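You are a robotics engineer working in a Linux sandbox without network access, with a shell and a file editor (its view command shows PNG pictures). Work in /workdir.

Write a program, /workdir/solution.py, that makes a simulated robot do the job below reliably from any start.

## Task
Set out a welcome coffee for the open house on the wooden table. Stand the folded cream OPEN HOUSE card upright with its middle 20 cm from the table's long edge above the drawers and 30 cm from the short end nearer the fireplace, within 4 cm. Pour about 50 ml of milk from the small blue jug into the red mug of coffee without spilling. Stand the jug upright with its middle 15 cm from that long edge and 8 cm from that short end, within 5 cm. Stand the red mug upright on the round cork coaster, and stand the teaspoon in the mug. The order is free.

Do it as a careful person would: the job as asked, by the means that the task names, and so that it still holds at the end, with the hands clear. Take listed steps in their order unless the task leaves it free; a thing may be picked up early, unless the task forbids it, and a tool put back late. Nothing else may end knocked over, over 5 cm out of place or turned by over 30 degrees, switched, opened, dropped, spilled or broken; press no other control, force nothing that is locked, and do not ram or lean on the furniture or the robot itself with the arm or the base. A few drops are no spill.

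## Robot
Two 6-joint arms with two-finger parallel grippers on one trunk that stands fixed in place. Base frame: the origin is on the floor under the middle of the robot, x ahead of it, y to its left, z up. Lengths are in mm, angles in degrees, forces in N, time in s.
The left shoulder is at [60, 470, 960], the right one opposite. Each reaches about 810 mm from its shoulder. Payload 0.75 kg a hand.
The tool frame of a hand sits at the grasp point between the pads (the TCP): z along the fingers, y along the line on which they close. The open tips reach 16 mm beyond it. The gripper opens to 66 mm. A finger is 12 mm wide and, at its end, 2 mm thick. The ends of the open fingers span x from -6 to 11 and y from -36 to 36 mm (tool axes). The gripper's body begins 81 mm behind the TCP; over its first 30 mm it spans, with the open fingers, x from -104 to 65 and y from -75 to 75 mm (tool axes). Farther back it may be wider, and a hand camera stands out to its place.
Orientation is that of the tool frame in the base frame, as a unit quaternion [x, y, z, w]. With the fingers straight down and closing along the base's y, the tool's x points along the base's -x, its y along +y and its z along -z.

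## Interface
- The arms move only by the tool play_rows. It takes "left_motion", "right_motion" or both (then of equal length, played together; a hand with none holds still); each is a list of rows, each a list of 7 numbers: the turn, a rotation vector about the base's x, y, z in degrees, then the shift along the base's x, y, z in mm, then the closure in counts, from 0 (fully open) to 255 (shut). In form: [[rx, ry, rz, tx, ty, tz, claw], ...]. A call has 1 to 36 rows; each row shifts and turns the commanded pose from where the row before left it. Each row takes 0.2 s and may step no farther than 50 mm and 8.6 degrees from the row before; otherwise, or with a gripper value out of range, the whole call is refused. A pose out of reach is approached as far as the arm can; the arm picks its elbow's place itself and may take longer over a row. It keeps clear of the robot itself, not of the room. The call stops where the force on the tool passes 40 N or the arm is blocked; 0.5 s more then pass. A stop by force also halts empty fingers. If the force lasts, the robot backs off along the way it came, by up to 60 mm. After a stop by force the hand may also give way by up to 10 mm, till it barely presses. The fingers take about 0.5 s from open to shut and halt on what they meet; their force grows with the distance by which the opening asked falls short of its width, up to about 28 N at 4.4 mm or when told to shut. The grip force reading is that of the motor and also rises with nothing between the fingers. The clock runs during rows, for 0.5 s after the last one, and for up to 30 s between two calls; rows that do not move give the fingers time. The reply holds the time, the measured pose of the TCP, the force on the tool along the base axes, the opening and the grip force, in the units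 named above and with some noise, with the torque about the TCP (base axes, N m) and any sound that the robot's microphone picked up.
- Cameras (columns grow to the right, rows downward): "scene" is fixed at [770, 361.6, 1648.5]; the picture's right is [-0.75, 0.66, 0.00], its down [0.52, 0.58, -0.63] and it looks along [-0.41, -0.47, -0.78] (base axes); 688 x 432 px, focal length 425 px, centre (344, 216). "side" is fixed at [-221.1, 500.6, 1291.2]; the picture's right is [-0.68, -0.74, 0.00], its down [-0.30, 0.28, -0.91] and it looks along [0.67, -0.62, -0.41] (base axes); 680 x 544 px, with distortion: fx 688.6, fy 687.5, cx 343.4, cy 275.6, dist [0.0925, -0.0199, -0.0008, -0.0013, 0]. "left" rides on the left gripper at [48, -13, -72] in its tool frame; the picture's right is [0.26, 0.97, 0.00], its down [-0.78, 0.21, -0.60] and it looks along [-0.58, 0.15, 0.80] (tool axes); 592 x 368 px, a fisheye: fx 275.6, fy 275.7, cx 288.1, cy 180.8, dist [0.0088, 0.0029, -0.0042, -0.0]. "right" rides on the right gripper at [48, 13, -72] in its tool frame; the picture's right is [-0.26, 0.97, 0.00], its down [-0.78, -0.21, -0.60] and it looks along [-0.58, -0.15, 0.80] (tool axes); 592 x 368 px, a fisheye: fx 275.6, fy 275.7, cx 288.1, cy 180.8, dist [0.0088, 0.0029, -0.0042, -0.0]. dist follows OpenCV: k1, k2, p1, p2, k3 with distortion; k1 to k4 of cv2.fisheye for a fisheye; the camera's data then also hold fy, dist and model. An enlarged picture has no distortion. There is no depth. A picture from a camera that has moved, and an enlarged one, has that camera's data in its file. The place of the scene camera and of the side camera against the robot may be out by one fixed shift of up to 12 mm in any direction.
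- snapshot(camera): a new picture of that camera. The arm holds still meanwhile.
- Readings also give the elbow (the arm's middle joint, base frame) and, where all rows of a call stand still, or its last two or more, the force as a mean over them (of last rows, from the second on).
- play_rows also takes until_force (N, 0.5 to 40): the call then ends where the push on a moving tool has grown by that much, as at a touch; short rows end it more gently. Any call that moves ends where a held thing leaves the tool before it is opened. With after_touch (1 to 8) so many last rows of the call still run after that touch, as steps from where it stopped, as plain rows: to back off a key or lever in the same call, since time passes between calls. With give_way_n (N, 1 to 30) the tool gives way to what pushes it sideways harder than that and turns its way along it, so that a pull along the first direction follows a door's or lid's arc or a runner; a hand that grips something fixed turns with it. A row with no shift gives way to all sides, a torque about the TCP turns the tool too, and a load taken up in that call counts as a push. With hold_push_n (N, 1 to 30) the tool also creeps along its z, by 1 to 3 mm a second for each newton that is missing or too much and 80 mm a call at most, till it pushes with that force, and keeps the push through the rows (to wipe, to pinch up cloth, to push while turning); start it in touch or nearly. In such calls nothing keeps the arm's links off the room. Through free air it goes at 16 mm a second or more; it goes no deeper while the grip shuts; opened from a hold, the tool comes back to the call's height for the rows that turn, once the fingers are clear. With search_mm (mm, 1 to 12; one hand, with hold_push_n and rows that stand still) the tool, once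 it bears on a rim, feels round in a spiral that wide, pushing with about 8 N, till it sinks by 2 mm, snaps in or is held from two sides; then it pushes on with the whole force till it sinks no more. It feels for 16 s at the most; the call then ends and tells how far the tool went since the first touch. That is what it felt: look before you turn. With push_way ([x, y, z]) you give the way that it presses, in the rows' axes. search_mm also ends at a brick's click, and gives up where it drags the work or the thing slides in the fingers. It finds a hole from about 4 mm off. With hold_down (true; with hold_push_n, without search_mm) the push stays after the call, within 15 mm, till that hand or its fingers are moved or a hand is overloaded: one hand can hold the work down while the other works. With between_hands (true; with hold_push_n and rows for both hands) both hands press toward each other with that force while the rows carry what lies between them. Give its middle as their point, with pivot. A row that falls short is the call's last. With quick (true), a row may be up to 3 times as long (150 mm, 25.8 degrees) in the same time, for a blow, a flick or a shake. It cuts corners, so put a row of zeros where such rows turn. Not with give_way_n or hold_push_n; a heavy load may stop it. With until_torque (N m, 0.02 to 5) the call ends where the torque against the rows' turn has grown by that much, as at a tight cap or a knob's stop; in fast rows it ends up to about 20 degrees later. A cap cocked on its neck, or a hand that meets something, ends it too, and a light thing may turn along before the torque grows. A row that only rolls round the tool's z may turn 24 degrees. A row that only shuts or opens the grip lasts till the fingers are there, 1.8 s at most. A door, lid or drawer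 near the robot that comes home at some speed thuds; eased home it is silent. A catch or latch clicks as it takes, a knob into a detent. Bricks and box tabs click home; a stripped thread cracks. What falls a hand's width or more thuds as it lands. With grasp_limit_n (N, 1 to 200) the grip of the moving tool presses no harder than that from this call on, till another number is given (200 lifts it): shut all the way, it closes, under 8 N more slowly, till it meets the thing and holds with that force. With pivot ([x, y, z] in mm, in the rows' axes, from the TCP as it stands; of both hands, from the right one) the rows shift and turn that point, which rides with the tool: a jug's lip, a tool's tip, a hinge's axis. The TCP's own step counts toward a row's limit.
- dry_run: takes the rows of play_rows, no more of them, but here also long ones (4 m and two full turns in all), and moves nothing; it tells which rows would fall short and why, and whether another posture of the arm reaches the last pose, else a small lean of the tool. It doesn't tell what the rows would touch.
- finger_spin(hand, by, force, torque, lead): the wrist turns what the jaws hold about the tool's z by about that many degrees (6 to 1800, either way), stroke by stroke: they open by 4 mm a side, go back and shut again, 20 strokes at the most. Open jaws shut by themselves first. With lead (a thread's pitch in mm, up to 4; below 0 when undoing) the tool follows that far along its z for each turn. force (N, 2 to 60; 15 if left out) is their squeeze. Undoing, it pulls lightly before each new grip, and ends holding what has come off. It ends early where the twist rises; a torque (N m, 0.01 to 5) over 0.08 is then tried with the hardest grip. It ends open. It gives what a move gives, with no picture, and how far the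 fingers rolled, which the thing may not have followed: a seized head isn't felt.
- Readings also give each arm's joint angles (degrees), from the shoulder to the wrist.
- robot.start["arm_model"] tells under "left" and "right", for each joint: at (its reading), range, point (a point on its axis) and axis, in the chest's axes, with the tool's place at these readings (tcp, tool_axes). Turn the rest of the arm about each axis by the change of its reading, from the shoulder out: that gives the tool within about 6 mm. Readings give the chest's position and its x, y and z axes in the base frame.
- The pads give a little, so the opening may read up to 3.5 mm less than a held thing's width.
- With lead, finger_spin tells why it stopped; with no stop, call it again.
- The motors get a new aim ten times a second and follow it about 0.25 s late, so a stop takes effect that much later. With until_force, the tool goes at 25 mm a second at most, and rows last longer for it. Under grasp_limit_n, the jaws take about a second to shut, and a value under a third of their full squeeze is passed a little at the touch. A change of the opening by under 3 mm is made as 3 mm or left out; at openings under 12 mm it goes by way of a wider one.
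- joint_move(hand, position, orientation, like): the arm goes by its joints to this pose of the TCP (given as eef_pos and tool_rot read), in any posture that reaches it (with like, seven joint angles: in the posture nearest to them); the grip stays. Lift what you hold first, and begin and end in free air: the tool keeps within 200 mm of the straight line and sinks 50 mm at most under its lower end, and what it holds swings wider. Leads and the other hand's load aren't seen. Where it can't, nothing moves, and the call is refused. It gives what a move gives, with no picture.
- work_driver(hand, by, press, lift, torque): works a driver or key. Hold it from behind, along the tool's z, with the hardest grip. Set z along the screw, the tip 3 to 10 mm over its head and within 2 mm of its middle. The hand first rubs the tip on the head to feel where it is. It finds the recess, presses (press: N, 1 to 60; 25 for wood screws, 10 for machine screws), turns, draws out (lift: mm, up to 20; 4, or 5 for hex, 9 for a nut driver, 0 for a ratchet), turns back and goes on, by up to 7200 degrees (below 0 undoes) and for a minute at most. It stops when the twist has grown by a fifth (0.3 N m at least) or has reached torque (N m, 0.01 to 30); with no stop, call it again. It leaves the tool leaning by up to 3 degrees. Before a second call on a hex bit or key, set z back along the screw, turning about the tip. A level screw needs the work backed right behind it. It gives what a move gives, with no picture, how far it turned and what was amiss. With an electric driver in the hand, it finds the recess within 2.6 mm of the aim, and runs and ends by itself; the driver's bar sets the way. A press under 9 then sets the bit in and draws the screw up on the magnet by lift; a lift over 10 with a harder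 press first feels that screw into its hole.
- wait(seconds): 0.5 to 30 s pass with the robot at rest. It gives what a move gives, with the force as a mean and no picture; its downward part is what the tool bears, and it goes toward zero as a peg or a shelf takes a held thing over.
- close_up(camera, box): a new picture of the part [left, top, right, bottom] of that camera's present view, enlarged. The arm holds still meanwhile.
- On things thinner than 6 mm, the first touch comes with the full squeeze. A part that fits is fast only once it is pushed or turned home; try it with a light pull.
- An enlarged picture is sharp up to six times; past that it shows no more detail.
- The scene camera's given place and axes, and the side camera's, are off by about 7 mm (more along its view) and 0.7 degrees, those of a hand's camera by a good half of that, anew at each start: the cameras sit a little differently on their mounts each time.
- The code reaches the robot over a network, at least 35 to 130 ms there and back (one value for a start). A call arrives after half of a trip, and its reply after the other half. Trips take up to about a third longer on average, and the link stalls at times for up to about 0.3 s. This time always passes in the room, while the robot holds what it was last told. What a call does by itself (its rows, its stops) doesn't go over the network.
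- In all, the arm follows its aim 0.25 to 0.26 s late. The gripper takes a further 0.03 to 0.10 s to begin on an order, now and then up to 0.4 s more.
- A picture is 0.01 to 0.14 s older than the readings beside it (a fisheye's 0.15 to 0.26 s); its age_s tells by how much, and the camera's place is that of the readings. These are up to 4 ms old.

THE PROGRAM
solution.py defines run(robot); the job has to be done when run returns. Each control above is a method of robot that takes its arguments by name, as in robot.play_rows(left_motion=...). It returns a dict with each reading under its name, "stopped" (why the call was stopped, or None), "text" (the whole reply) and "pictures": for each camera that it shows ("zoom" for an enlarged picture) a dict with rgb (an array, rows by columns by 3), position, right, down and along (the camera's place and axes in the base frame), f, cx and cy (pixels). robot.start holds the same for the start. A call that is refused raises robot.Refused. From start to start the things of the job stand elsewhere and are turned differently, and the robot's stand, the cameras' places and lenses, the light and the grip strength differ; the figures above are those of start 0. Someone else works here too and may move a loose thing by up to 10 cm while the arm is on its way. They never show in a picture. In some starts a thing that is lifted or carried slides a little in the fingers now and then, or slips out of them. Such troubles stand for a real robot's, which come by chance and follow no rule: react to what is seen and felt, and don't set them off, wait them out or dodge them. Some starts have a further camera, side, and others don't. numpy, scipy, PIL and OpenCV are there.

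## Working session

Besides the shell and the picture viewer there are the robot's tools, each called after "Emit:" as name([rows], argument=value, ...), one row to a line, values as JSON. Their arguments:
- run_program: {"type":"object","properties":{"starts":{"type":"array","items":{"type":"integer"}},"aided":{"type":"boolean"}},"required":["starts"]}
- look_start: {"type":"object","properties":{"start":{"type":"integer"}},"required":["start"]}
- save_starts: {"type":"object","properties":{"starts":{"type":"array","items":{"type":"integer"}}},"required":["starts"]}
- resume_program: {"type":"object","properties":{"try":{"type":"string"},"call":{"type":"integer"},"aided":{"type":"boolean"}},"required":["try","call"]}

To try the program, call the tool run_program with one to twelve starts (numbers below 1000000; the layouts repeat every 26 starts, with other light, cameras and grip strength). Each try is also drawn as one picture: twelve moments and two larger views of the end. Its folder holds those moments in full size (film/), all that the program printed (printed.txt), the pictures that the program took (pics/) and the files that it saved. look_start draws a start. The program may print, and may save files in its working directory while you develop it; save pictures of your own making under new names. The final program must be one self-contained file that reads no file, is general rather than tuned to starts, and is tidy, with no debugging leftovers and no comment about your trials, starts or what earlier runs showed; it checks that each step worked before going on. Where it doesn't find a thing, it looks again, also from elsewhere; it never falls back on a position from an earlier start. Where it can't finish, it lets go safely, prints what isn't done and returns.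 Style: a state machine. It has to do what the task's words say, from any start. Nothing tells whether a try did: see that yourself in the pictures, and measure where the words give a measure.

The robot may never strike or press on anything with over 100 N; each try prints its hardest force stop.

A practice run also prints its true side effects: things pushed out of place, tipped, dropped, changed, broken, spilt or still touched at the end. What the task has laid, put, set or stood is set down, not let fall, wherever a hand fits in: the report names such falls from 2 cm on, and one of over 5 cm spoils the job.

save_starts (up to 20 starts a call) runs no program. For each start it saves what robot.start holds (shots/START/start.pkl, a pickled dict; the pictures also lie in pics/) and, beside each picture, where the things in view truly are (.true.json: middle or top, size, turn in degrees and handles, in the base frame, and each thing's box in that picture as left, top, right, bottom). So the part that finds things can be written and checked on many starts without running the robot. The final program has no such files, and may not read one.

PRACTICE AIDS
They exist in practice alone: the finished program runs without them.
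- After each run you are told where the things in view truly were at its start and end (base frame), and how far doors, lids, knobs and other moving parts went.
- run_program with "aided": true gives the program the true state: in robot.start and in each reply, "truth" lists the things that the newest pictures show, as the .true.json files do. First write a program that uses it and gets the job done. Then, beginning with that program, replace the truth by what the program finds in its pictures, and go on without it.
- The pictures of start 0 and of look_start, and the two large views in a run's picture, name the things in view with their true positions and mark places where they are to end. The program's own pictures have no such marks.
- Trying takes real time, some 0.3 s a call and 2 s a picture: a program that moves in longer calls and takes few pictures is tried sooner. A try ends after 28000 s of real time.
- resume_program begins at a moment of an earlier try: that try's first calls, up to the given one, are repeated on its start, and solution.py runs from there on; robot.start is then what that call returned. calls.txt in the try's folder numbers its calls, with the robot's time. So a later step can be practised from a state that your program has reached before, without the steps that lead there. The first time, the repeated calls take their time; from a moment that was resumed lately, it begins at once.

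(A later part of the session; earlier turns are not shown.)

Emit:
run_program(starts=[52,59,68,57,54,63], aided=true)

```text
start 52: the program ran to its end; ended at 1588 s after 1258 calls; force stops 8, the hardest at 40 N; side effects: coaster was pushed out of place; picture: runs/020_start52/film.png
truly, at the start (base frame, mm): open house sign middle [566.0, -91.0, 788.0], turned 117.0 degrees; milk jug middle [381.0, 126.0, 810.0], turned 45.0 degrees; mug middle [454.0, 41.0, 807.0], turned 135.0 degrees; coaster top [523.0, 127.0, 766.0], turned 45.0 degrees; teaspoon middle [502.0, 233.0, 767.0], turned 135.0 degrees; coffee mug top [467.0, 28.0, 767.0], turned 135.0 degrees; coaster middle [523.0, 127.0, 763.0], turned 45.0 degrees
truly, at the end (base frame, mm): open house sign middle [457.0, 46.0, 788.0], turned 87.0 degrees; milk jug middle [423.0, 162.0, 810.0], turned -120.0 degrees; mug middle [581.0, 257.0, 817.0], turned 76.0 degrees; coaster top [570.0, 237.0, 769.0], turned 37.0 degrees; teaspoon middle [483.0, 256.0, 767.0], turned 152.0 degrees; coffee mug top [576.0, 240.0, 776.0], turned 76.0 degrees
truly, parts that move: clipboard clip turns from -6 (shut) to 28 (open) degrees: -4.5 at the start, -4.6 to -4.5 on the way, -4.5 at the end; ink pad lid turns from 0 (shut) to 178 (open) degrees: 178 at the start, 178 to 178 on the way, 178 at the end; left table drawer slides from 0 (shut) to 330 (open) mm: 0 at the start, 0 to 0 on the way, 0 at the end; red zero key slides from 0 (shut) to 6 (open) mm: -0 at the start, -0 to -0 on the way, -0 at the end; count key slides from 0 (shut) to 6 (open) mm: -0 at the start, -0 to -0 on the way, -0 at the end; tens wheel turns from -10 (shut) to 334 (open) degrees: -0 at the start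, -0 to -0 on the way, -0 at the end; left number wheel turns from 0 (shut) to 360 (open) degrees: 0 at the start, 0 to 0 on the way, 0 at the end; middle number wheel turns from 0 (shut) to 360 (open) degrees: 0 at the start, 0 to 0 on the way, 0 at the end
things are not where they were
carry: the left arm was stopped: stopped in row 4 (left hand): the force on the tool passed its limit at 40 N (the readings are from after the stop); the commanded pose is now the measured one
carry: the left arm was stopped: stopped in row 3 (left hand): the force on the tool passed its limit at 40 N (the readings are from after the stop); the commanded pose is now the measured one
lower: the left arm was stopped: stopped in row 3 (left hand): the force on the tool passed its limit at 40 N (the readings are from after the stop); the commanded pose is now the measured one
lower: the left arm was stopped: stopped in row 3 (left hand): the force on the tool passed its limit at 40 N (the readings are from after the stop); the commanded pose is now the measured one
lift: the left arm was stopped: stopped in row 3 (left hand): the force on the tool passed its limit at 40 N (the readings are from after the stop); the commanded pose is now the measured one
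carry: the left arm was stopped: stopped in row 3 (left hand): the force on the tool passed its limit at 40 N (the readings are from after the stop); the commanded pose is now the measured one
carry: the left arm was stopped: stopped in row 3 (left hand): the force on the tool passed its limit at 40 N (the readings are from after the stop); the commanded pose is now the measured one
grasp: the fingers missed the card
things are not where they were
grasp: the fingers missed the card
things are not where they were
things are not where they were
things are not where they were
carry: there is no way on for the jug
approach: the left arm was stopped: stopped in row 3 (left hand): the force on the tool passed its limit at 40 N (the readings are from after the stop); the commanded pose is now the measured one
Not done: the card does not stand at its place (49 ml of milk)

start 59: the program ran to its end; ended at 569 s after 508 calls; force stops 0; side effects: none; picture: runs/020_start59/film.png
truly, at the start (base frame, mm): open house sign middle [383.0, -368.0, 788.0], turned 159.0 degrees; milk jug middle [313.0, -42.0, 810.0], turned -3.0 degrees; mug middle [314.0, -205.0, 807.0], turned -102.0 degrees; coaster top [460.0, -180.0, 766.0], turned 0.0 degrees; teaspoon middle [520.0, -90.0, 767.0], turned 90.0 degrees; coffee mug top [318.0, -187.0, 767.0], turned -102.0 degrees; coaster middle [460.0, -180.0, 763.0], turned 0.0 degrees
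truly, at the end (base frame, mm): open house sign middle [472.0, -299.0, 788.0], turned 166.0 degrees; milk jug middle [419.0, -70.0, 810.0], turned 120.0 degrees; mug middle [455.0, -198.0, 813.0], turned -104.0 degrees; coaster top [460.0, -180.0, 766.0], turned 0.0 degrees; teaspoon middle [461.0, -193.0, 832.0], turned 96.0 degrees; coffee mug top [459.0, -181.0, 773.0], turned -104.0 degrees; red zero key middle [569.0, -559.0, 783.0], slid to -0.0 (shut 0.0, open 6.0); count key middle [569.0, -592.0, 783.0], slid to -0.0 (shut 0.0, open 6.0); tens wheel middle [611.0, -572.0, 792.0], turned to -0.0 degrees (shut -10.0, open 334.0); ones wheel middle [611.0, -587.0, 792.0], turned to -0.0 degrees (shut -10.0, open 334.0); visitor counter middle [592.0, -580.0, 785.0], turned 0.0 degrees; left number wheel middle [579.0, -681.0, 790.0], turned to 0.0 degrees (shut 0.0, open 360.0); middle number wheel middle [579.0, -700.0, 790.0], turned to 0.0 degrees (shut 0.0, open 360.0); right number wheel middle [579.0, -719.0, 790.0], turned to 0.0 degrees (shut 0.0, open 360.0); pen middle [630.0, -495.0, 765.0], turned 4.0 degrees
truly, parts that move: right number wheel turns from 0 (shut) to 360 (open) degrees: 0 at the start, 0 to 0 on the way, 0 at the end; red zero key slides from 0 (shut) to 6 (open) mm: -0 at the start, -0 to -0 on the way, -0 at the end; count key slides from 0 (shut) to 6 (open) mm: -0 at the start, -0 to -0 on the way, -0 at the end; tens wheel turns from -10 (shut) to 334 (open) degrees: -0 at the start, -0 to -0 on the way, -0 at the end; ones wheel turns from -10 (shut) to 334 (open) degrees: -0 at the start, -0 to -0 on the way, -0 at the end; left number wheel turns from 0 (shut) to 360 (open) degrees: 0 at the start, 0 to 0 on the way,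 0 at the end; middle number wheel turns from 0 (shut) to 360 (open) degrees: 0 at the start, 0 to 0 on the way, 0 at the end; clipboard clip turns from -6 (shut) to 28 (open) degrees: -4.5 at the start, -4.5 to -4.5 on the way, -4.5 at the end
The coffee is set out (49 ml of milk)

start 68: the program ran to its end; ended at 733 s after 565 calls; force stops 0; side effects: none; picture: runs/020_start68/film.png
truly, at the start (base frame, mm): open house sign middle [583.0, 20.0, 788.0], turned -111.0 degrees; milk jug middle [270.0, 182.0, 810.0], turned -149.0 degrees; mug middle [377.0, 69.0, 807.0], turned 127.0 degrees; coaster top [453.0, 198.0, 766.0], turned 45.0 degrees; teaspoon middle [431.0, 304.0, 767.0], turned 135.0 degrees; coffee mug top [388.0, 55.0, 767.0], turned 127.0 degrees; coaster middle [453.0, 198.0, 763.0], turned 45.0 degrees
truly, at the end (base frame, mm): open house sign middle [550.0, 120.0, 788.0], turned -74.0 degrees; milk jug middle [353.0, 229.0, 810.0], turned -119.0 degrees; mug middle [454.0, 214.0, 813.0], turned 91.0 degrees; coaster top [453.0, 198.0, 766.0], turned 45.0 degrees; teaspoon middle [423.0, 282.0, 767.0], turned 154.0 degrees; coffee mug top [454.0, 196.0, 773.0], turned 91.0 degrees
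truly, parts that move: left table drawer slides from 0 (shut) to 330 (open) mm: 0 at the start, 0 to 0 on the way, 0 at the end; clipboard clip turns from -6 (shut) to 28 (open) degrees: -4.5 at the start, -4.5 to -4.5 on the way, -4.5 at the end; red zero key slides from 0 (shut) to 6 (open) mm: -0 at the start, -0 to -0 on the way, -0 at the end; ink pad lid turns from 0 (shut) to 178 (open) degrees: 178 at the start, 178 to 178 on the way, 178 at the end; key box lid turns from 0 (shut) to 110 (open) degrees: -0 at the start, -0 to -0 on the way, -0 at the end; count key slides from 0 (shut) to 6 (open) mm: -0 at the start, -0 to -0 on the way, -0 at the end; left number wheel turns from 0 (shut) to 360 (open) degrees: 0 at the start, 0 to 0 on the way, 0 at the end; middle number wheel turns from 0 (shut) to 360 (open) degrees: 0 at the start, 0 to 0 on the way, 0 at the end
lift: the spoon is no longer held
lift: the right arm was stopped: stopped in row 8 (right hand): the held thing left the tool; the commanded pose is now the measured one
no way is found to move the spoon
Not done: the spoon does not stand in the mug (48 ml of milk)

start 57: the program ran to its end; ended at 745 s after 583 calls; force stops 0; side effects: none; picture: runs/020_start57/film.png
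truly, at the start (base frame, mm): open house sign middle [533.0, -59.0, 788.0], turned 23.0 degrees; milk jug middle [310.0, 197.0, 810.0], turned 45.0 degrees; mug middle [392.0, 75.0, 807.0], turned -48.0 degrees; coaster top [453.0, 198.0, 766.0], turned 45.0 degrees; teaspoon middle [431.0, 304.0, 767.0], turned 135.0 degrees; coaster middle [453.0, 198.0, 763.0], turned 45.0 degrees
truly, at the end (base frame, mm): open house sign middle [546.0, 116.0, 788.0], turned 0.0 degrees; milk jug middle [352.0, 230.0, 810.0], turned -105.0 degrees; mug middle [445.0, 215.0, 813.0], turned 120.0 degrees; coaster top [453.0, 198.0, 766.0], turned 45.0 degrees; teaspoon middle [443.0, 207.0, 832.0], turned -34.0 degrees; coffee mug top [454.0, 199.0, 773.0], turned 120.0 degrees; sign-in sheet middle [603.0, 377.0, 763.0], its own corners [[428.0, 355.0, 763.0], [581.0, 202.0, 764.0], [778.0, 399.0, 764.0], [626.0, 552.0, 764.0]], 100% lying open
truly, parts that move: left table drawer slides from 0 (shut) to 330 (open) mm: 0 at the start, 0 to 0 on the way, 0 at the end; clipboard clip turns from -6 (shut) to 28 (open) degrees: -4.5 at the start, -4.5 to -4.5 on the way, -4.5 at the end; red zero key slides from 0 (shut) to 6 (open) mm: -0 at the start, -0 to -0 on the way, -0 at the end; count key slides from 0 (shut) to 6 (open) mm: -0 at the start, -0 to -0 on the way, -0 at the end; ink pad lid turns from 0 (shut) to 178 (open) degrees: 178 at the start, 178 to 178 on the way, 178 at the end; left number wheel turns from 0 (shut) to 360 (open) degrees: 0 at the start, 0 to 0 on the way, 0 at the end; ones wheel turns from -10 (shut) to 334 (open) degrees: -0 at the start, -0 to -0 on the way, -0 at the end; middle number wheel turns from 0 (shut) to 360 (open) degrees: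 0 at the start, 0 to 0 on the way, 0 at the end
The coffee is set out (49 ml of milk)

start 54: the program ran to its end; ended at 518 s after 391 calls; force stops 0; side effects: welcome sign tipped; welcome sign on the floor; welcome sign was dropped, not set down; picture: runs/020_start54/film.png
truly, at the start (base frame, mm): open house sign middle [468.0, 35.0, 788.0], turned 46.0 degrees; milk jug middle [345.0, 232.0, 810.0], turned 45.0 degrees; mug middle [401.0, 114.0, 807.0], turned 52.0 degrees; coaster top [488.0, 233.0, 766.0], turned 45.0 degrees; teaspoon middle [467.0, 339.0, 767.0], turned 135.0 degrees; coffee mug top [390.0, 100.0, 767.0], turned 52.0 degrees; coaster middle [488.0, 233.0, 763.0], turned 45.0 degrees; sign-in sheet middle [639.0, 413.0, 763.0], its own corners [[464.0, 391.0, 763.0], [616.0, 238.0, 764.0], [814.0, 435.0, 764.0], [661.0, 588.0, 764.0]], 100% lying open; clipboard middle [650.0, 424.0, 769.0], turned 45.0 degrees; clipboard clip middle [740.0, 514.0, 775.0], turned to -4.5 degrees (shut -6.0, open 28.0)
truly, at the end (base frame, mm): open house sign middle [361.0, 80.0, 28.0], turned -134.0 degrees; milk jug middle [345.0, 232.0, 810.0], turned 45.0 degrees; mug middle [504.0, 241.0, 813.0], turned 30.0 degrees; coaster top [488.0, 233.0, 766.0], turned 45.0 degrees; teaspoon middle [500.0, 239.0, 832.0], turned -151.0 degrees; coffee mug top [488.0, 232.0, 773.0], turned 30.0 degrees
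truly, parts that move: clipboard clip turns from -6 (shut) to 28 (open) degrees: -4.5 at the start, -4.5 to -4.5 on the way, -4.5 at the end; left table drawer slides from 0 (shut) to 330 (open) mm: 0 at the start, 0 to 0 on the way, 0 at the end; red zero key slides from 0 (shut) to 6 (open) mm: -0 at the start, -0 to -0 on the way, -0 at the end; ink pad lid turns from 0 (shut) to 178 (open) degrees: 178 at the start, 178 to 178 on the way, 178 at the end
the card is not to be found
no way is found to move the jug
Not done: the card does not stand at its place; the jug has not poured and gone to its place (0 ml of milk)

start 63: the program ran to its end; ended at 534 s after 424 calls; force stops 0; side effects: none; picture: runs/020_start63/film.png
truly, at the start (base frame, mm): open house sign middle [323.0, -362.0, 788.0], turned -177.0 degrees; milk jug middle [356.0, -56.0, 810.0], turned 14.0 degrees; mug middle [341.0, -188.0, 807.0], turned -107.0 degrees; coaster top [460.0, -180.0, 766.0], turned 0.0 degrees; teaspoon middle [520.0, -90.0, 767.0], turned 90.0 degrees; coffee mug top [346.0, -171.0, 767.0], turned -107.0 degrees; coaster middle [460.0, -180.0, 763.0], turned 0.0 degrees
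truly, at the end (base frame, mm): open house sign middle [471.0, -301.0, 788.0], turned -180.0 degrees; milk jug middle [423.0, -71.0, 810.0], turned 91.0 degrees; mug middle [456.0, -197.0, 813.0], turned -104.0 degrees; coaster top [460.0, -180.0, 766.0], turned 0.0 degrees; teaspoon middle [520.0, -90.0, 767.0], turned 90.0 degrees; coffee mug top [460.0, -180.0, 773.0], turned -104.0 degrees; red zero key middle [569.0, -559.0, 783.0], slid to -0.0 (shut 0.0, open 6.0); count key middle [569.0, -592.0, 783.0], slid to -0.0 (shut 0.0, open 6.0); tens wheel middle [611.0, -572.0, 792.0], turned to -0.0 degrees (shut -10.0, open 334.0); ones wheel middle [611.0, -587.0, 792.0], turned to -0.0 degrees (shut -10.0, open 334.0); visitor counter middle [592.0, -580.0, 785.0], turned 0.0 degrees; left number wheel middle [579.0, -681.0, 790.0], turned to 0.0 degrees (shut 0.0, open 360.0); middle number wheel middle [579.0, -700.0, 790.0], turned to 0.0 degrees (shut 0.0, open 360.0); right number wheel middle [579.0, -719.0, 790.0], turned to 0.0 degrees (shut 0.0, open 360.0); pen middle [630.0, -495.0, 765.0], turned 4.0 degrees
truly, parts that move: red zero key slides from 0 (shut) to 6 (open) mm: -0 at the start, -0 to -0 on the way, -0 at the end; count key slides from 0 (shut) to 6 (open) mm: -0 at the start, -0 to -0 on the way, -0 at the end; tens wheel turns from -10 (shut) to 334 (open) degrees: -0 at the start, -0 to -0 on the way, -0 at the end; ones wheel turns from -10 (shut) to 334 (open) degrees: -0 at the start, -0 to -0 on the way, -0 at the end; left number wheel turns from 0 (shut) to 360 (open) degrees: 0 at the start, 0 to 0 on the way, 0 at the end; middle number wheel turns from 0 (shut) to 360 (open) degrees: 0 at the start, 0 to 0 on the way,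 0 at the end; right number wheel turns from 0 (shut) to 360 (open) degrees: 0 at the start, 0 to 0 on the way, 0 at the end; ink pad lid turns from 0 (shut) to 178 (open) degrees: 178 at the start, 178 to 178 on the way, 178 at the end
no way is found to move the spoon
Not done: the spoon does not stand in the mug (48 ml of milk)
```

```bash
cd /workdir; awk 'NR%8==1' /tmp/mem.txt | head -30 | tr '\n' ';'; echo; cat > dev/show.sh <<'EOF'
#!/bin/bash
# show.sh dir from to : compact log
awk -v a=${2:-0} -v b=${3:-99999} '{n=substr($0,2)+0; if(n>=a&&n<=b)print}' /workdir/runs/$1/log.txt | grep -v "${4:-^$}" | sed 's/ hand \(\[[^]]*\] *\)*/ /; s/ lead \[[^]]*\]//; s/  */ /g; s/\[ /[/g; s/ \]/]/g' | cut -c1-210
EOF
chmod +x dev/show.sh; dev/show.sh 020_start52 60 330 'dipped\| go '
```

```text
11:43:09 331 0.53 1;11:45:09 1144 0.52 13;11:47:10 1329 2.64 13;11:49:10 1307 1.35 13;11:51:10 1306 0.66 13;11:53:10 1330 0.49 13;11:55:10 1301 0.34 13;11:57:11 1362 0.33 13;11:59:11 1205 0.10 11;12:01:11 1183 0.12 11;12:03:11 1029 0.15 10;12:05:11 872 0.34 7;12:07:11 707 0.13 5;12:09:12 710 0.32 5;12:11:12 526 0.10 3;12:13:12 550 0.13 3;12:15:12 557 0.14 3;12:17:12 543 0.12 3;12:19:13 546 0.07 3;12:21:13 563 0.22 3;12:23:13 532 0.16 3;12:25:13 541 0.10 3;12:27:13 528 0.08 3;12:29:13 515 0.14 3;12:31:14 532 0.10 3;12:33:14 544 0.14 3;12:35:14 557 0.06 3;12:37:14 374 0.05 2;
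[60 121] fit car+:0.8/0.8,1.9/2.0 coa+:2.2/2.4 jug+:2.5/2.7,2.9/3.0 mug+:1.9/2.9,2.7/2.9,2.7/3.0 spo+:1.0/1.8
[60 121] obs r car(3 2 -1) coa(6 1 -0) jug(5 3 -1) mug(4 2 -0) spo(369 -264 86) 
[65 127] fit car+:1.0/1.0,1.9/2.0 coa+:2.8/3.0 jug+:2.3/2.5,1.9/2.0 mug+:1.8/3.0,2.8/3.0,2.4/3.0 spo+:0.4/0.9
[65 127] obs r car(3 2 -1) coa(6 1 0) jug(5 3 -1) mug(4 2 -0) spo(370 -263 86) 
[66 132] == inspect cpu 11
[68 132] fit car+:0.0/0.0,2.0/2.0 coa+:1.8/2.0 jug+:1.7/1.9,1.8/2.0 mug+:1.3/2.0,1.8/2.0,1.8/2.0 spo+:0.4/0.8
[68 132] obs car(3 2 -1) coa(6 1 -0) jug(5 3 -1) mug(4 2 -0) spo(370 -264 88) 
[68 132] == choose cpu 11
[68 132] == find_table cpu 11
[70 132] corner 1.49 at [269.9 120.8] yaw 44.8 coaster at [188.8 177.4] 10 pictures 19 s
[70 132] == choose cpu 30
[70 132] errand mug left aside_aim lean 15 at [11.1 35.3 90.3] leeway 24 move 628 23 s
[70 132] == approach mug cpu 54
[71 164] fingers (26,) -> 26.0
[76 169] fit car+:0.2/0.2,1.9/2.0 coa+:2.5/2.7 jug+:1.7/1.9,1.9/2.0 mug+:1.9/2.9,2.6/2.8,1.8/2.0 spo+:1.0/1.8
[76 169] obs l car(3 2 -1) coa(6 1 -0) jug(6 3 -0) mug(4 2 -1) spo(370 -264 88) 
[88 181] fit car+:0.2/0.2,2.0/2.0 coa+:2.5/2.6 jug+:1.7/1.9,1.9/2.0 mug+:1.9/2.7,1.9/2.4,1.8/2.1 spo!:0.8/1.8
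[90 181] seek spoon True 0.36 -> 0.75 [-0. -0. -91.9 -116. 92. 0.]
[92 181] fit car+:0.2/0.2,1.9/2.0 coa+:2.5/2.6 jug+:1.7/1.9,1.9/2.0 mug+:1.9/2.7,1.9/2.4,1.9/2.1 spo!:0.7/3.0
[92 181] obs l car(3 2 -1) coa(6 1 -0) jug(6 3 -1) mug(4 2 -1) 
[92 181] == withdraw mug cpu 57
[97 188] fit car+:0.3/0.3,1.9/2.0 coa+:2.6/2.8 jug+:1.7/1.9,1.8/2.0 mug+:2.1/2.9,2.7/2.9,1.8/2.1
[97 188] obs l car(3 2 -1) coa(6 1 -0) jug(6 3 -1) mug(4 2 -1) 
[97 188] == inspect mug cpu 58
[100 193] fit car+:0.0/0.0,1.9/2.0 coa+:1.8/2.0 jug+:1.7/1.9,1.8/2.0 mug+:1.4/2.0,1.8/2.0,1.8/2.0
[100 193] obs car(3 2 -1) coa(6 1 -0) jug(6 3 -1) mug(4 2 -0) 
[100 193] == choose cpu 58
[100 193] errand mug left aim lean 15 at [-1.6 37. 90.3] leeway 22 move 5 15 s
[100 193] == approach mug cpu 74
[101 210] fingers (26,) -> 26.0
[106 215] fit car+:0.9/0.9,2.0/2.0 coa+:2.8/2.9 jug+:1.7/1.9,1.8/2.0 mug+:2.0/2.9,2.6/2.8,1.9/2.2
[106 215] obs l car(3 2 -1) coa(6 1 -0) jug(6 3 -1) mug(4 2 -1) 
[113 221] fit car+:0.8/0.8,2.0/2.0 coa+:2.7/2.8 jug+:1.7/1.9,1.8/2.0 mug+:1.9/2.7,2.0/2.5,2.1/2.3
[113 221] obs l car(3 2 -1) coa(6 1 -0) jug(6 3 -1) mug(4 2 -0) 
[119 226] fit car+:0.7/0.7,1.9/2.0 coa+:2.6/2.7 jug+:1.7/1.9,1.8/2.0 mug+:1.9/2.6,1.3/2.1,2.1/2.3
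[119 226] obs l car(3 1 -1) coa(6 1 -0) jug(6 3 -1) mug(4 2 -0) 
[127 236] == grasp mug cpu 75
[128 238] fingers (0, 200) -> 5.1
[128 238] == lift mug cpu 75
[136 244] fit car+:0.0/0.0,1.9/2.0 coa+:2.6/2.8 jug+:1.7/1.9,1.8/2.0 mug+:1.8/2.5,1.3/1.9,2.2/2.4
[136 244] obs l car(3 2 -1) coa(6 1 -0) jug(6 3 -1) HELD mug slid [3.7 -0.7 3.9 -4.3 -3.3 2.1] lean 2.4 low 20.9 w 4.8 
[136 244] == carry mug cpu 76
[137 247] REPLY play_rows stopped in row 4 (left hand): the force on the tool passed its limit at 40 N (the readings are from after the stop); the commanded pose is now the measured one [] 
[137 247] TROUBLE the left arm was stopped: stopped in row 4 (left hand): the force on the tool passed its limit at 40 N (the readings are from after the stop); the commanded pose is now the measured one
[137 247] == recover mug cpu 76
[137 247] == carry mug cpu 76
[144 255] REPLY play_rows stopped in row 3 (left hand): the force on the tool passed its limit at 40 N (the readings are from after the stop); the commanded pose is now the measured one [] 
[144 255] TROUBLE the left arm was stopped: stopped in row 3 (left hand): the force on the tool passed its limit at 40 N (the readings are from after the stop); the commanded pose is now the measured one
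[144 255] == recover mug cpu 76
[144 255] == carry mug cpu 76
[152 261] fit car+:0.0/0.0,2.0/2.0 coa+:2.4/2.7 jug+:1.6/1.9,1.8/2.0 mug+:1.8/2.5,1.5/2.1,2.3/2.4
[152 261] obs l car(3 2 -1) coa(6 1 -0) jug(6 3 -1) HELD mug slid [0.5 -0.7 0.1 -1.2 -0.6 0.4] lean 1.0 low 21.0 w 4.8 
[158 266] fit car+:0.0/0.0,1.9/2.0 coa+:2.2/2.6 jug+:1.7/1.9,1.8/2.0 mug+:1.8/2.5,1.5/2.1,2.3/2.4
[158 266] obs l car(3 2 -1) coa(6 1 -0) jug(6 3 -1) HELD mug slid [-0.2 0.6 -0.4 1.1 -0.1 -0.2] lean 0.1 low 23.1 w 4.8 
[158 266] == lower mug cpu 78
[162 272] REPLY play_rows stopped in row 3 (left hand): the force on the tool passed its limit at 40 N (the readings are from after the stop); the commanded pose is now the measured one [] 
[162 272] TROUBLE the left arm was stopped: stopped in row 3 (left hand): the force on the tool passed its limit at 40 N (the readings are from after the stop); the commanded pose is now the measured one
[162 272] == recover mug cpu 78
[162 272] == carry mug cpu 78
[169 276] fit car+:0.0/0.0,2.0/2.0 coa+:2.2/2.6 jug+:1.7/1.9,1.8/2.0 mug+:1.9/2.5,1.4/2.0,2.3/2.4
[169 276] obs l car(3 2 -1) coa(6 1 -0) jug(6 3 -1) HELD mug slid [0.1 -0. -0.1 0. -0.2 0.1] lean 0.4 low 21.5 w 4.8 
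[175 281] fit car+:0.0/0.0,1.9/2.0 coa+:2.2/2.6 jug+:1.7/1.9,1.7/2.0 mug+:1.8/2.5,1.5/2.1,2.3/2.4
[175 281] obs l car(3 2 -1) coa(6 1 -0) jug(6 3 -1) HELD mug slid [0. 0. -0.1 0.1 -0.1 0.] lean 0.2 low 17.1 w 4.8 
[175 281] == lower mug cpu 80
[178 285] REPLY play_rows stopped in row 3 (left hand): the force on the tool passed its limit at 40 N (the readings are from after the stop); the commanded pose is now the measured one [] 
[178 285] TROUBLE the left arm was stopped: stopped in row 3 (left hand): the force on the tool passed its limit at 40 N (the readings are from after the stop); the commanded pose is now the measured one
[178 285] == recover mug cpu 80
[178 285] == sink mug cpu 80
[180 288] == release mug cpu 80
[181 290] fingers (26, 200) -> 25.6
[181 290] == withdraw mug cpu 80
[186 294] fit car+:0.8/0.8,1.9/2.0 coa+:2.4/2.7 jug+:1.7/2.0,1.8/2.0 mug+:1.8/2.8,2.7/2.9,2.0/2.1
[186 294] obs l car(3 2 -1) coa(6 1 -0) jug(6 3 -1) mug(4 1 -1) 
[186 294] == inspect mug cpu 80
[189 298] fit car+:0.0/0.0,1.9/2.0 coa+:1.8/2.0 jug+:1.7/2.0,1.8/2.0 mug+:1.3/2.0,1.8/2.0,2.0/2.0
[189 298] obs car(3 2 -1) coa(6 1 -0) jug(6 3 -1) mug(4 1 -1) 
[189 298] == choose cpu 81
[189 298] errand mug left aim lean 15 at [16.9 33.2 88.6] leeway 21 move 5 13 s
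[189 298] == approach mug cpu 94
[190 314] fingers (26,) -> 25.6
[195 319] fit car+:0.0/0.0,1.9/2.0 coa+:2.0/2.2 jug+:2.0/2.3,2.8/3.0 mug+:2.0/2.8,2.6/2.8,2.3/2.5
[195 319] obs l car(3 2 -1) coa(6 1 -0) jug(6 3 -1) mug(4 2 -1) 
[207 331] fit car+:0.0/0.0,1.9/2.0 coa+:1.8/2.1 jug+:1.9/2.3,2.7/3.0 mug+:2.0/2.5,2.0/2.2,2.2/2.5
[207 331] obs l car(3 2 -1) coa(6 1 -0) jug(6 3 -1) mug(4 2 -1) 
[216 339] fit car+:0.0/0.0,1.9/2.0 coa+:1.8/2.0 jug+:1.8/2.2,2.4/2.6 mug+:1.8/2.3,1.7/2.0,2.2/2.4
[216 339] obs l car(3 2 -1) coa(6 1 -0) jug(6 3 -1) mug(4 2 -1) 
[216 339] == grasp mug cpu 96
[217 342] fingers (0, 200) -> 5.3
[217 342] == lift mug cpu 96
[225 352] REPLY play_rows stopped in row 3 (left hand): the force on the tool passed its limit at 40 N (the readings are from after the stop); the commanded pose is now the measured one [] 
[225 352] TROUBLE the left arm was stopped: stopped in row 3 (left hand): the force on the tool passed its limit at 40 N (the readings are from after the stop); the commanded pose is now the measured one
[225 352] == recover mug cpu 96
[225 352] == carry mug cpu 96
[238 364] fit car+:0.0/0.0,2.0/2.0 coa+:1.8/2.3 jug+:1.7/1.9,1.9/2.1 mug+:1.9/2.4,1.6/2.0,1.9/2.0
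[238 364] obs l car(3 2 -1) coa(6 1 -0) jug(6 3 -1) HELD mug slid [-2.9 3.2 -2.7 3. 5. 1.4] lean 4.5 low 14.8 w 5.1 
[243 371] REPLY play_rows stopped in row 3 (left hand): the force on the tool passed its limit at 40 N (the readings are from after the stop); the commanded pose is now the measured one [] 
[243 371] TROUBLE the left arm was stopped: stopped in row 3 (left hand): the force on the tool passed its limit at 40 N (the readings are from after the stop); the commanded pose is now the measured one
[243 371] == recover mug cpu 97
[243 371] == carry mug cpu 97
[253 379] fit car+:0.0/0.0,1.9/2.0 coa+:1.8/2.0 jug+:1.7/1.9,2.0/2.3 mug+:1.9/2.4,1.6/2.0,2.0/2.0
[253 379] obs l car(3 2 -1) coa(6 1 -0) jug(6 3 -1) HELD mug slid [-0.3 0.7 0. 0.9 0.4 0.5] lean 0.4 low 21.3 w 5.1 
[256 383] REPLY play_rows stopped in row 3 (left hand): the force on the tool passed its limit at 40 N (the readings are from after the stop); the commanded pose is now the measured one [] 
[256 383] TROUBLE the left arm was stopped: stopped in row 3 (left hand): the force on the tool passed its limit at 40 N (the readings are from after the stop); the commanded pose is now the measured one
[256 383] == recover mug cpu 98
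[256 383] == carry mug cpu 98
[265 391] fit car+:0.0/0.0,2.0/2.0 coa+:1.8/2.1 jug+:1.7/2.0,2.0/2.3 mug+:1.9/2.4,1.6/2.0,2.0/2.0
[265 391] obs l car(3 2 -1) coa(6 1 -0) jug(6 3 -1) HELD mug slid [-0.2 0.2 0.3 0.3 0.2 0.1] lean 0.5 low 16.8 w 5.1 
[275 400] fit car+:0.0/0.0,2.0/2.0 coa+:1.8/2.1 jug+:1.7/2.0,2.0/2.3 mug+:1.9/2.4,1.6/2.0,2.0/2.0
[275 400] obs l car(3 2 -1) coa(6 1 -0) jug(5 3 -1) HELD mug slid [-0. 0.2 -0. 0.2 0. 0.1] lean 0.3 low 20.6 w 5.1 
[275 400] == lower mug cpu 99
[296 424] fit car+:0.0/0.0,2.0/2.0 coa+:1.8/2.2 jug+:1.7/2.0,2.0/2.2 mug+:1.9/2.4,1.5/2.0,1.9/2.0
[296 424] obs l car(3 2 -1) coa(6 1 -0) jug(5 3 -1) HELD mug slid [0.9 -0.5 -0.1 -0.4 -1.2 -1.] lean 1.1 low 0.3 w 4.9 
[296 424] == release mug cpu 100
[297 426] fingers (26, 200) -> 26.0
[297 426] == withdraw mug cpu 100
[302 430] fit car+:0.0/0.0,2.0/2.0 coa+:1.9/2.1 jug+:1.9/2.3,2.7/3.0 mug+:1.9/2.7,2.3/2.5,2.1/2.3
[302 430] obs l car(3 2 -1) coa(6 2 -0) jug(6 3 -1) mug(4 2 -1) 
[302 430] == inspect mug cpu 101
[305 435] fit car+:0.0/0.0,2.0/2.0 coa+:1.8/2.0 jug+:1.7/2.0,1.8/2.0 mug+:1.3/2.0,1.8/2.0,1.8/2.0
[305 435] obs car(3 2 -1) coa(6 2 -0) jug(6 3 -1) mug(4 2 -1) 
[305 435] == choose cpu 102
[306 437] errand mug left aim lean 15 at [16.9 33.2 88.6] leeway 20 move 5 8 s
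[306 437] == approach mug cpu 110
[307 447] fingers (26,) -> 26.0
[312 452] fit car+:0.0/0.0,1.9/2.0 coa+:2.0/2.2 jug+:1.9/2.2,2.8/3.0 mug+:2.0/2.7,2.5/2.7,2.0/2.5
[312 452] obs l car(3 2 -1) coa(6 2 -0) jug(5 3 -1) mug(4 2 -1) 
[324 464] fit car+:0.0/0.0,1.9/2.0 coa+:1.8/2.0 jug+:1.9/2.2,2.7/3.0 mug+:1.9/2.4,1.9/2.1,2.2/2.4
[324 464] obs l car(3 2 -1) coa(6 2 -0) jug(5 3 -1) mug(4 2 -0) 
```

View /workdir/runs/020_start52/film.png

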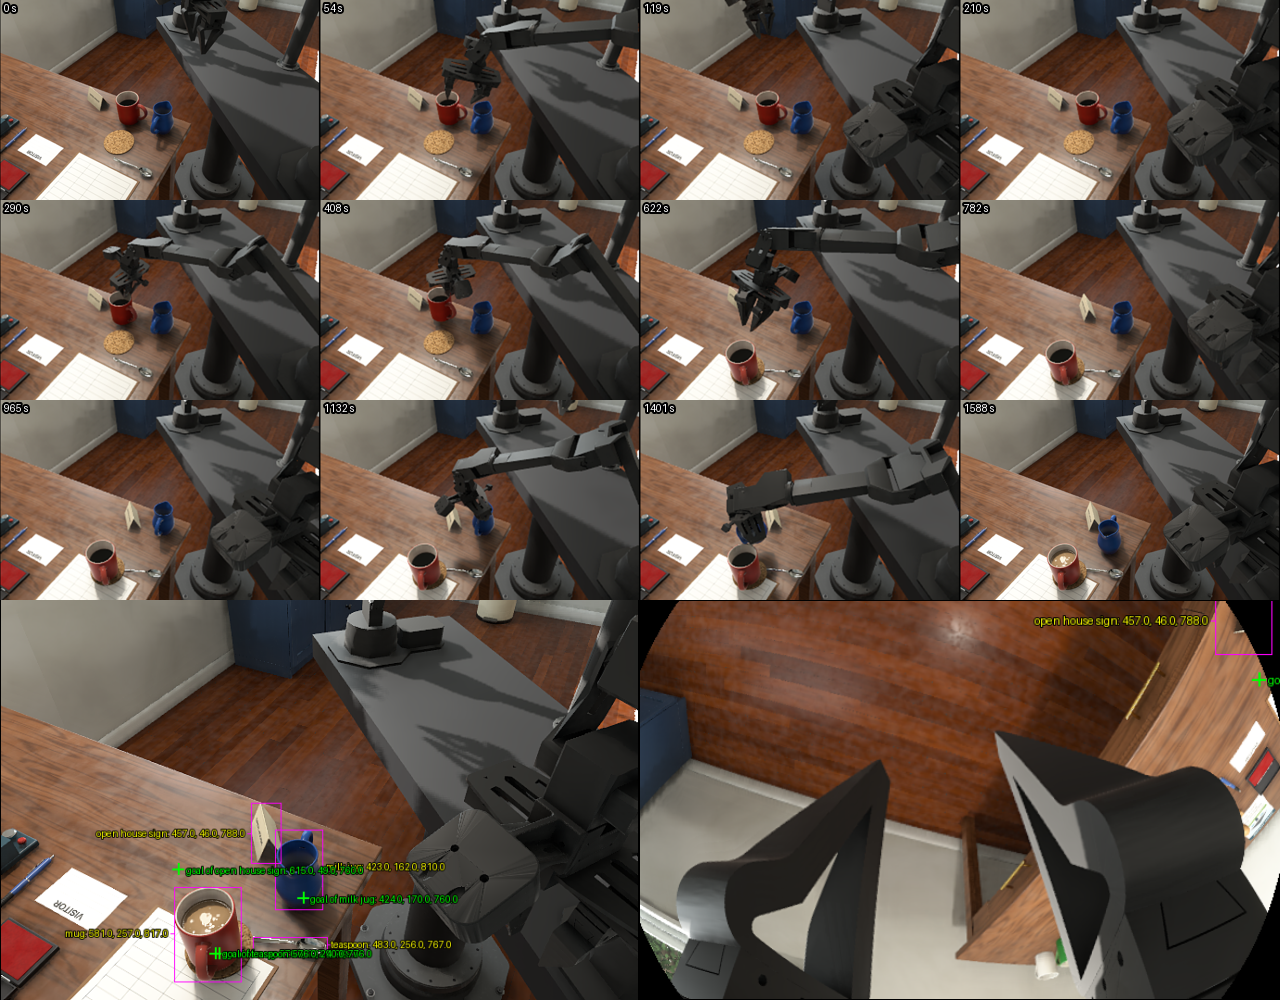

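```bash
cd /workdir && dev/show.sh 020_start52 330 520 'dipped\|fit\|REPLY' | cut -c1-170; cd dev; cat > q1.py <<'EOF'
from replay import *
c=load_calls('/workdir/runs/'+sys.argv[1])
h=sys.argv[2]
for k in eval(sys.argv[3]):
    n,a,r=c[k]
    if h+'_eef_pos' in r: print(k,n[:5],len(a.get(h+'_motion',[])),r[h+'_eef_pos'],'F',r[h+'_ft_force'],r[h+'_ft_torque'],'w',r[h+'_width'],np.array(r[h+'_joint angles'])[[0,1,3,4,5,6]].tolist(),'STOP' if r['stopped'] else '')
EOF
python q1.py 020_start52 left "list(range(120,165))"
```

```text
[332 474] go 8 calls, off [1.1 1.1 0.2 -1.4 1.8 -14.4]
[336 476] obs l car(3 2 -1) coa(6 2 -0) jug(5 3 -1) mug(4 3 -1) 
[344 487] go 8 calls, off [0.6 0.9 -0. -1.6 1.3 -15.9]
[344 487] == grasp mug cpu 112
[345 488] fingers (0, 200) -> 5.3
[345 488] == lift mug cpu 112
[353 498] go 8 calls, off [0.8 1.1 0.5 -2.8 2.2 -17.2]
[357 499] obs l car(3 2 -1) coa(6 2 -0) jug(5 3 -1) HELD mug slid [0.8 4.5 -7.3 -2. 1.5 -1.] lean 3.3 low 1.9 w 4.9 
[357 499] == carry mug cpu 113
[365 512] go 8 calls, off [1.1 1.8 0.5 -3. 2.7 -20.2]
[371 513] seek coaster True 0.04 -> 1.07 [0.1 -0.1 0.1 20. 32. 0.4]
[373 513] obs l car(3 2 -1) coa(6 2 -0) jug(5 3 -1) HELD mug slid [-0.4 1. 0.1 1.2 0.3 0.3] lean 3.3 low 2.1 w 4.9 
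[373 513] == carry mug cpu 115
[381 526] go 8 calls, off [1.1 1.2 -0. -1.7 2.9 -14.6]
[387 527] seek coaster True -0.01 -> 0.71 [0. -0. 0. 10. 50. 0.]
[389 527] obs l car(3 2 -1) coa(7 1 -0) jug(5 3 -1) HELD mug slid [-0.1 0.7 -0.2 0.9 -0. 0.3] lean 3.0 low 7.9 w 4.8 
[389 527] == carry mug cpu 116
[397 540] go 8 calls, off [1. 0.7 -0.1 -0.6 3.3 -10.1]
[403 541] seek coaster True 0.05 -> 0.74 [0. -0. 0. 18. 24. -0.]
[405 541] obs l car(3 2 -1) coa(7 -2 0) jug(5 3 -1) HELD mug slid [0.2 0.4 0.3 0.5 -0.1 -0.1] lean 2.2 low 13.4 w 4.8 
[405 541] == carry mug cpu 118
[413 553] go 8 calls, off [1. -0.2 -0.3 1.1 2.4 -7.2]
[417 554] obs l car(3 2 -1) coa(7 -1 0) jug(5 3 -1) HELD mug slid [-0.2 0. -0.1 0. 0.2 0.2] lean 1.5 low 15.5 w 4.8 
[425 565] go 8 calls, off [1. -0.6 -0.5 1.6 2.7 -8.]
[429 566] obs l car(3 2 -1) coa(7 -0 0) jug(5 3 -1) HELD mug slid [0.4 0.1 -0.3 0.1 -0.2 -0.3] lean 1.2 low 17.5 w 4.8 
[429 566] == lower mug cpu 120
[437 577] go 8 calls, off [0.8 -0.8 -0.1 1.9 3.8 -5.3]
[445 587] go 8 calls, off [0.7 -1.1 -0.2 3.3 2.1 -2.2]
[446 589] go 1 calls, off [0.1 -1.8 -0. 6.9 2.7 5.1]
[450 590] obs l car(3 2 -1) coa(6 0 0) jug(5 3 -1) HELD mug slid [-0.5 0.2 0. 0.2 0.6 -0.2] lean 1.3 low 9.9 w 4.8 
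[451 593] go 1 calls, off [0.3 -2.5 0. 9.7 0.7 7.8]
[455 594] obs l car(3 2 -1) coa(7 -0 -0) jug(5 3 -0) HELD mug slid [-0.5 0.5 -0.2 0.4 0.4 0.6] lean 1.7 low 9.6 w 4.8 
[456 597] go 1 calls, off [-0. -2.7 -0.2 10.2 -0.6 9.]
[460 598] obs l car(3 2 -1) coa(7 1 -0) jug(5 3 -1) HELD mug slid [-0.5 0.1 -0.1 0.1 0.8 -0.3] lean 2.1 low 10.1 w 4.8 
[460 598] == release mug cpu 122
[461 600] fingers (26, 200) -> 25.8
[461 600] == withdraw mug cpu 122
[462 603] go 1 calls, off [1.3 -0.6 0.2 0.2 4.7 -10.4]
[468 604] seek mug True 0.48 -> 0.48 [-0. 0. 0. -8. 4. -0.]
[470 604] obs l car(3 2 -1) coa(6 0 -0) jug(5 3 -0) mug(1 2 -1) missing {'mug'}
[470 604] == inspect mug cpu 126
[475 612] seek mug False 0.46 -> 0.46 [0. 0. 0. 0. 0. 0.]
[475 612] obs car(2 2 -1) coa(5 2 -0) jug(5 3 -1) mug(4 1 1) missing {'mug'}
[475 612] == search cpu 128
[483 626] seek mug False 0.62 -> 0.62 [0. 0. 0. 0. 0. 0.]
[483 626] obs l car(2 2 -1) coa(6 0 -0) jug(5 3 -1) mug(4 1 1) missing {'mug'}
[491 632] seek mug False 0.60 -> 0.60 [0. 0. 0. 0. 0. 0.]
[491 632] obs l car(2 2 -1) coa(7 0 -0) jug(5 3 -1) mug(7 -4 -1) missing {'mug'}
[491 632] == search cpu 135
[498 642] seek mug False 0.71 -> 0.71 [0. 0. 0. 0. 0. 0.]
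[498 642] obs l car(2 2 -1) coa(7 -1 -0) jug(5 3 -1) mug(7 -4 -1) missing {'mug'}
[506 648] seek mug False 0.69 -> 0.69 [0. 0. 0. 0. 0. 0.]
[506 648] obs l car(2 2 -1) coa(7 -1 -0) jug(5 3 -1) mug(7 -4 -1) missing {'mug'}
[506 648] == search cpu 140
[514 665] seek mug False 0.56 -> 0.56 [0. 0. 0. 0. 0. 0.]
[514 665] obs l car(2 2 -1) coa(6 -0 -0) jug(5 3 -1) mug(7 -4 -1) missing {'mug'}
120 play_ 4 [441.6, 8.7, 849.4] F [-8.3, 11.1, 0.4] [-0.09, -0.07, -0.04] w 26.0 [49.7, 48.6, 54.8, 2.3, 64.4, 8.1] 
121 wait 0 [441.5, 8.6, 849.3] F [-7.6, 10.9, 1.4] [-0.1, -0.06, -0.02] w 26.0 [49.7, 48.6, 54.8, 2.3, 64.4, 8.1] 
122 play_ 3 [442.1, 8.0, 850.2] F [0.3, -0.8, -6.9] [-0.06, -0.08, -0.02] w 26.0 [49.7, 48.6, 54.6, 2.2, 64.3, 8.1] 
123 play_ 3 [443.4, 6.9, 854.0] F [21.1, -22.9, -3.0] [0.35, 0.21, -0.02] w 26.0 [49.8, 48.0, 55.1, 2.1, 63.5, 8.2] 
124 play_ 3 [443.9, 7.1, 854.9] F [-17.6, 20.0, -1.1] [-0.31, -0.17, 0.03] w 26.0 [49.6, 48.0, 55.0, 2.3, 63.6, 8.0] 
125 play_ 3 [443.4, 7.4, 854.4] F [-4.9, 5.8, 1.9] [0.04, -0.08, -0.06] w 26.0 [49.6, 48.1, 54.8, 2.3, 64.1, 8.0] 
126 play_ 3 [439.2, 9.8, 847.2] F [2.3, -1.6, 4.9] [0.12, 0.0, -0.1] w 26.0 [49.8, 48.3, 55.7, 2.3, 64.1, 8.0] 
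127 play_ 3 [443.0, 5.8, 856.5] F [5.5, -7.1, -5.4] [0.05, 0.0, 0.01] w 26.0 [49.7, 48.3, 54.0, 2.4, 64.7, 8.0] 
128 play_ 3 [444.6, 6.1, 857.1] F [18.1, -21.6, 0.0] [0.43, 0.18, 0.05] w 5.1 [49.6, 48.2, 54.1, 2.4, 64.4, 7.9] 
129 play_ 8 [439.7, 11.1, 861.1] F [-0.6, 0.4, -15.4] [-0.37, -0.14, 0.04] w 4.8 [49.6, 47.9, 53.7, 2.7, 67.1, 7.5] 
130 wait 0 [439.7, 11.1, 861.6] F [1.3, -0.8, -14.1] [-0.38, -0.11, 0.08] w 4.8 [49.6, 47.8, 53.7, 2.7, 67.2, 7.5] 
131 play_ 3 [443.6, 6.9, 876.2] F [2.3, -0.6, -14.4] [-0.12, 0.35, 0.01] w 4.8 [49.6, 47.2, 52.4, 2.7, 67.5, 7.5] 
132 play_ 3 [444.5, 6.8, 878.0] F [2.1, -1.4, -14.1] [-0.28, 0.21, 0.09] w 4.8 [49.6, 47.1, 52.2, 2.5, 67.5, 7.4] 
133 play_ 2 [445.1, 6.1, 879.6] F [-3.9, 4.8, -11.5] [-0.47, 0.03, 0.08] w 4.8 [49.6, 47.1, 51.9, 2.3, 67.7, 7.4] 
137 play_ 11 [440.9, 15.3, 864.2] F [-18.0, 20.8, -6.2] [-0.45, -0.03, 0.01] w 4.8 [49.0, 46.8, 55.2, 3.3, 66.5, 4.6] STOP
138 joint 0 [439.3, 15.9, 864.3] F [-9.9, 11.0, -7.1] [-0.47, -0.03, 0.05] w 4.8 [49.1, 46.8, 55.0, 3.3, 67.1, 4.7] 
139 play_ 6 [450.3, 10.4, 872.7] F [-22.2, 24.3, -7.3] [-0.46, 0.02, 0.08] w 4.8 [48.8, 49.0, 49.3, 2.9, 70.0, 0.6] 
140 wait 0 [450.5, 10.3, 872.8] F [-20.8, 22.6, -6.8] [-0.47, 0.0, 0.09] w 4.8 [48.8, 49.1, 49.2, 2.9, 70.0, 0.6] 
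141 play_ 3 [450.0, 13.6, 866.2] F [23.8, -27.2, -10.6] [-0.36, 0.03, 0.03] w 4.8 [48.7, 49.1, 50.5, 2.6, 69.3, 0.6] 
142 play_ 3 [449.7, 12.9, 868.6] F [6.6, -8.6, -17.1] [-0.38, -0.08, -0.02] w 4.8 [48.6, 49.0, 50.1, 3.0, 69.7, 0.6] 
143 play_ 3 [450.0, 12.1, 871.2] F [11.0, -13.1, -15.9] [-0.06, 0.13, -0.03] w 4.8 [48.6, 48.9, 49.7, 3.1, 70.0, 0.6] 
144 play_ 3 [449.7, 10.6, 870.5] F [2.9, -4.0, -2.3] [-0.17, -0.02, -0.02] w 4.8 [48.6, 48.9, 50.0, 3.3, 69.4, 0.6] STOP
145 joint 0 [449.6, 11.1, 870.2] F [1.3, -1.4, -7.9] [-0.49, 0.04, 0.03] w 4.8 [48.6, 48.9, 50.0, 3.3, 69.5, 0.7] 
146 play_ 5 [455.1, 9.0, 879.5] F [-21.6, 23.6, -5.9] [-0.09, 0.31, 0.03] w 4.8 [48.5, 49.1, 48.1, 3.0, 70.2, -1.7] 
147 wait 0 [455.3, 8.8, 879.6] F [-20.1, 20.7, -5.1] [-0.12, 0.29, 0.08] w 4.8 [48.5, 49.1, 48.0, 3.0, 70.2, -1.7] 
148 play_ 3 [456.9, 8.2, 877.2] F [-22.6, 25.4, -7.1] [-0.34, -0.09, 0.03] w 4.8 [48.5, 49.9, 46.9, 2.8, 70.8, -1.6] 
149 play_ 2 [457.2, 7.3, 878.7] F [6.3, -6.4, -1.0] [0.16, 0.31, -0.03] w 4.8 [48.5, 50.0, 46.5, 2.8, 71.0, -1.7] 
153 play_ 4 [461.5, 6.7, 875.7] F [-15.6, 16.3, -4.0] [0.03, 0.52, 0.02] w 4.8 [48.3, 50.6, 46.0, 2.5, 70.4, -3.8] 
154 wait 0 [461.7, 6.6, 875.7] F [-14.2, 15.4, -3.4] [0.01, 0.53, 0.02] w 4.8 [48.3, 50.6, 45.9, 2.5, 70.3, -3.8] 
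155 play_ 2 [462.6, 6.3, 879.2] F [-20.9, 24.2, -7.7] [-0.53, 0.02, 0.0] w 4.8 [48.3, 50.6, 45.3, 2.4, 70.8, -3.7] 
159 play_ 4 [459.4, 6.8, 871.2] F [-19.1, 21.1, -5.0] [-0.42, 0.05, 0.01] w 4.8 [48.6, 50.8, 46.5, 2.2, 70.1, -3.1] 
160 wait 0 [458.9, 6.1, 871.2] F [-17.4, 21.4, -4.9] [-0.49, 0.05, 0.04] w 4.8 [48.7, 50.8, 46.4, 2.1, 70.1, -3.0] 
161 play_ 3 [460.1, 4.4, 878.6] F [12.4, -14.8, -11.6] [0.02, 0.23, -0.03] w 4.8 [48.6, 50.8, 45.1, 2.5, 71.0, -3.5] 
162 play_ 3 [461.2, 3.8, 877.6] F [-4.9, 3.8, -4.0] [-0.27, -0.07, -0.02] w 4.8 [48.5, 50.7, 45.5, 2.4, 70.2, -3.5] STOP
163 joint 0 [462.1, 4.6, 877.3] F [6.5, -7.1, -5.0] [-0.03, 0.47, -0.06] w 4.8 [48.5, 50.7, 45.5, 2.2, 70.2, -3.4] 
164 play_ 4 [462.3, 4.4, 877.5] F [7.8, -8.5, -6.5] [-0.21, 0.3, -0.04] w 4.8 [48.5, 50.7, 45.5, 2.2, 70.2, -3.3] 
```

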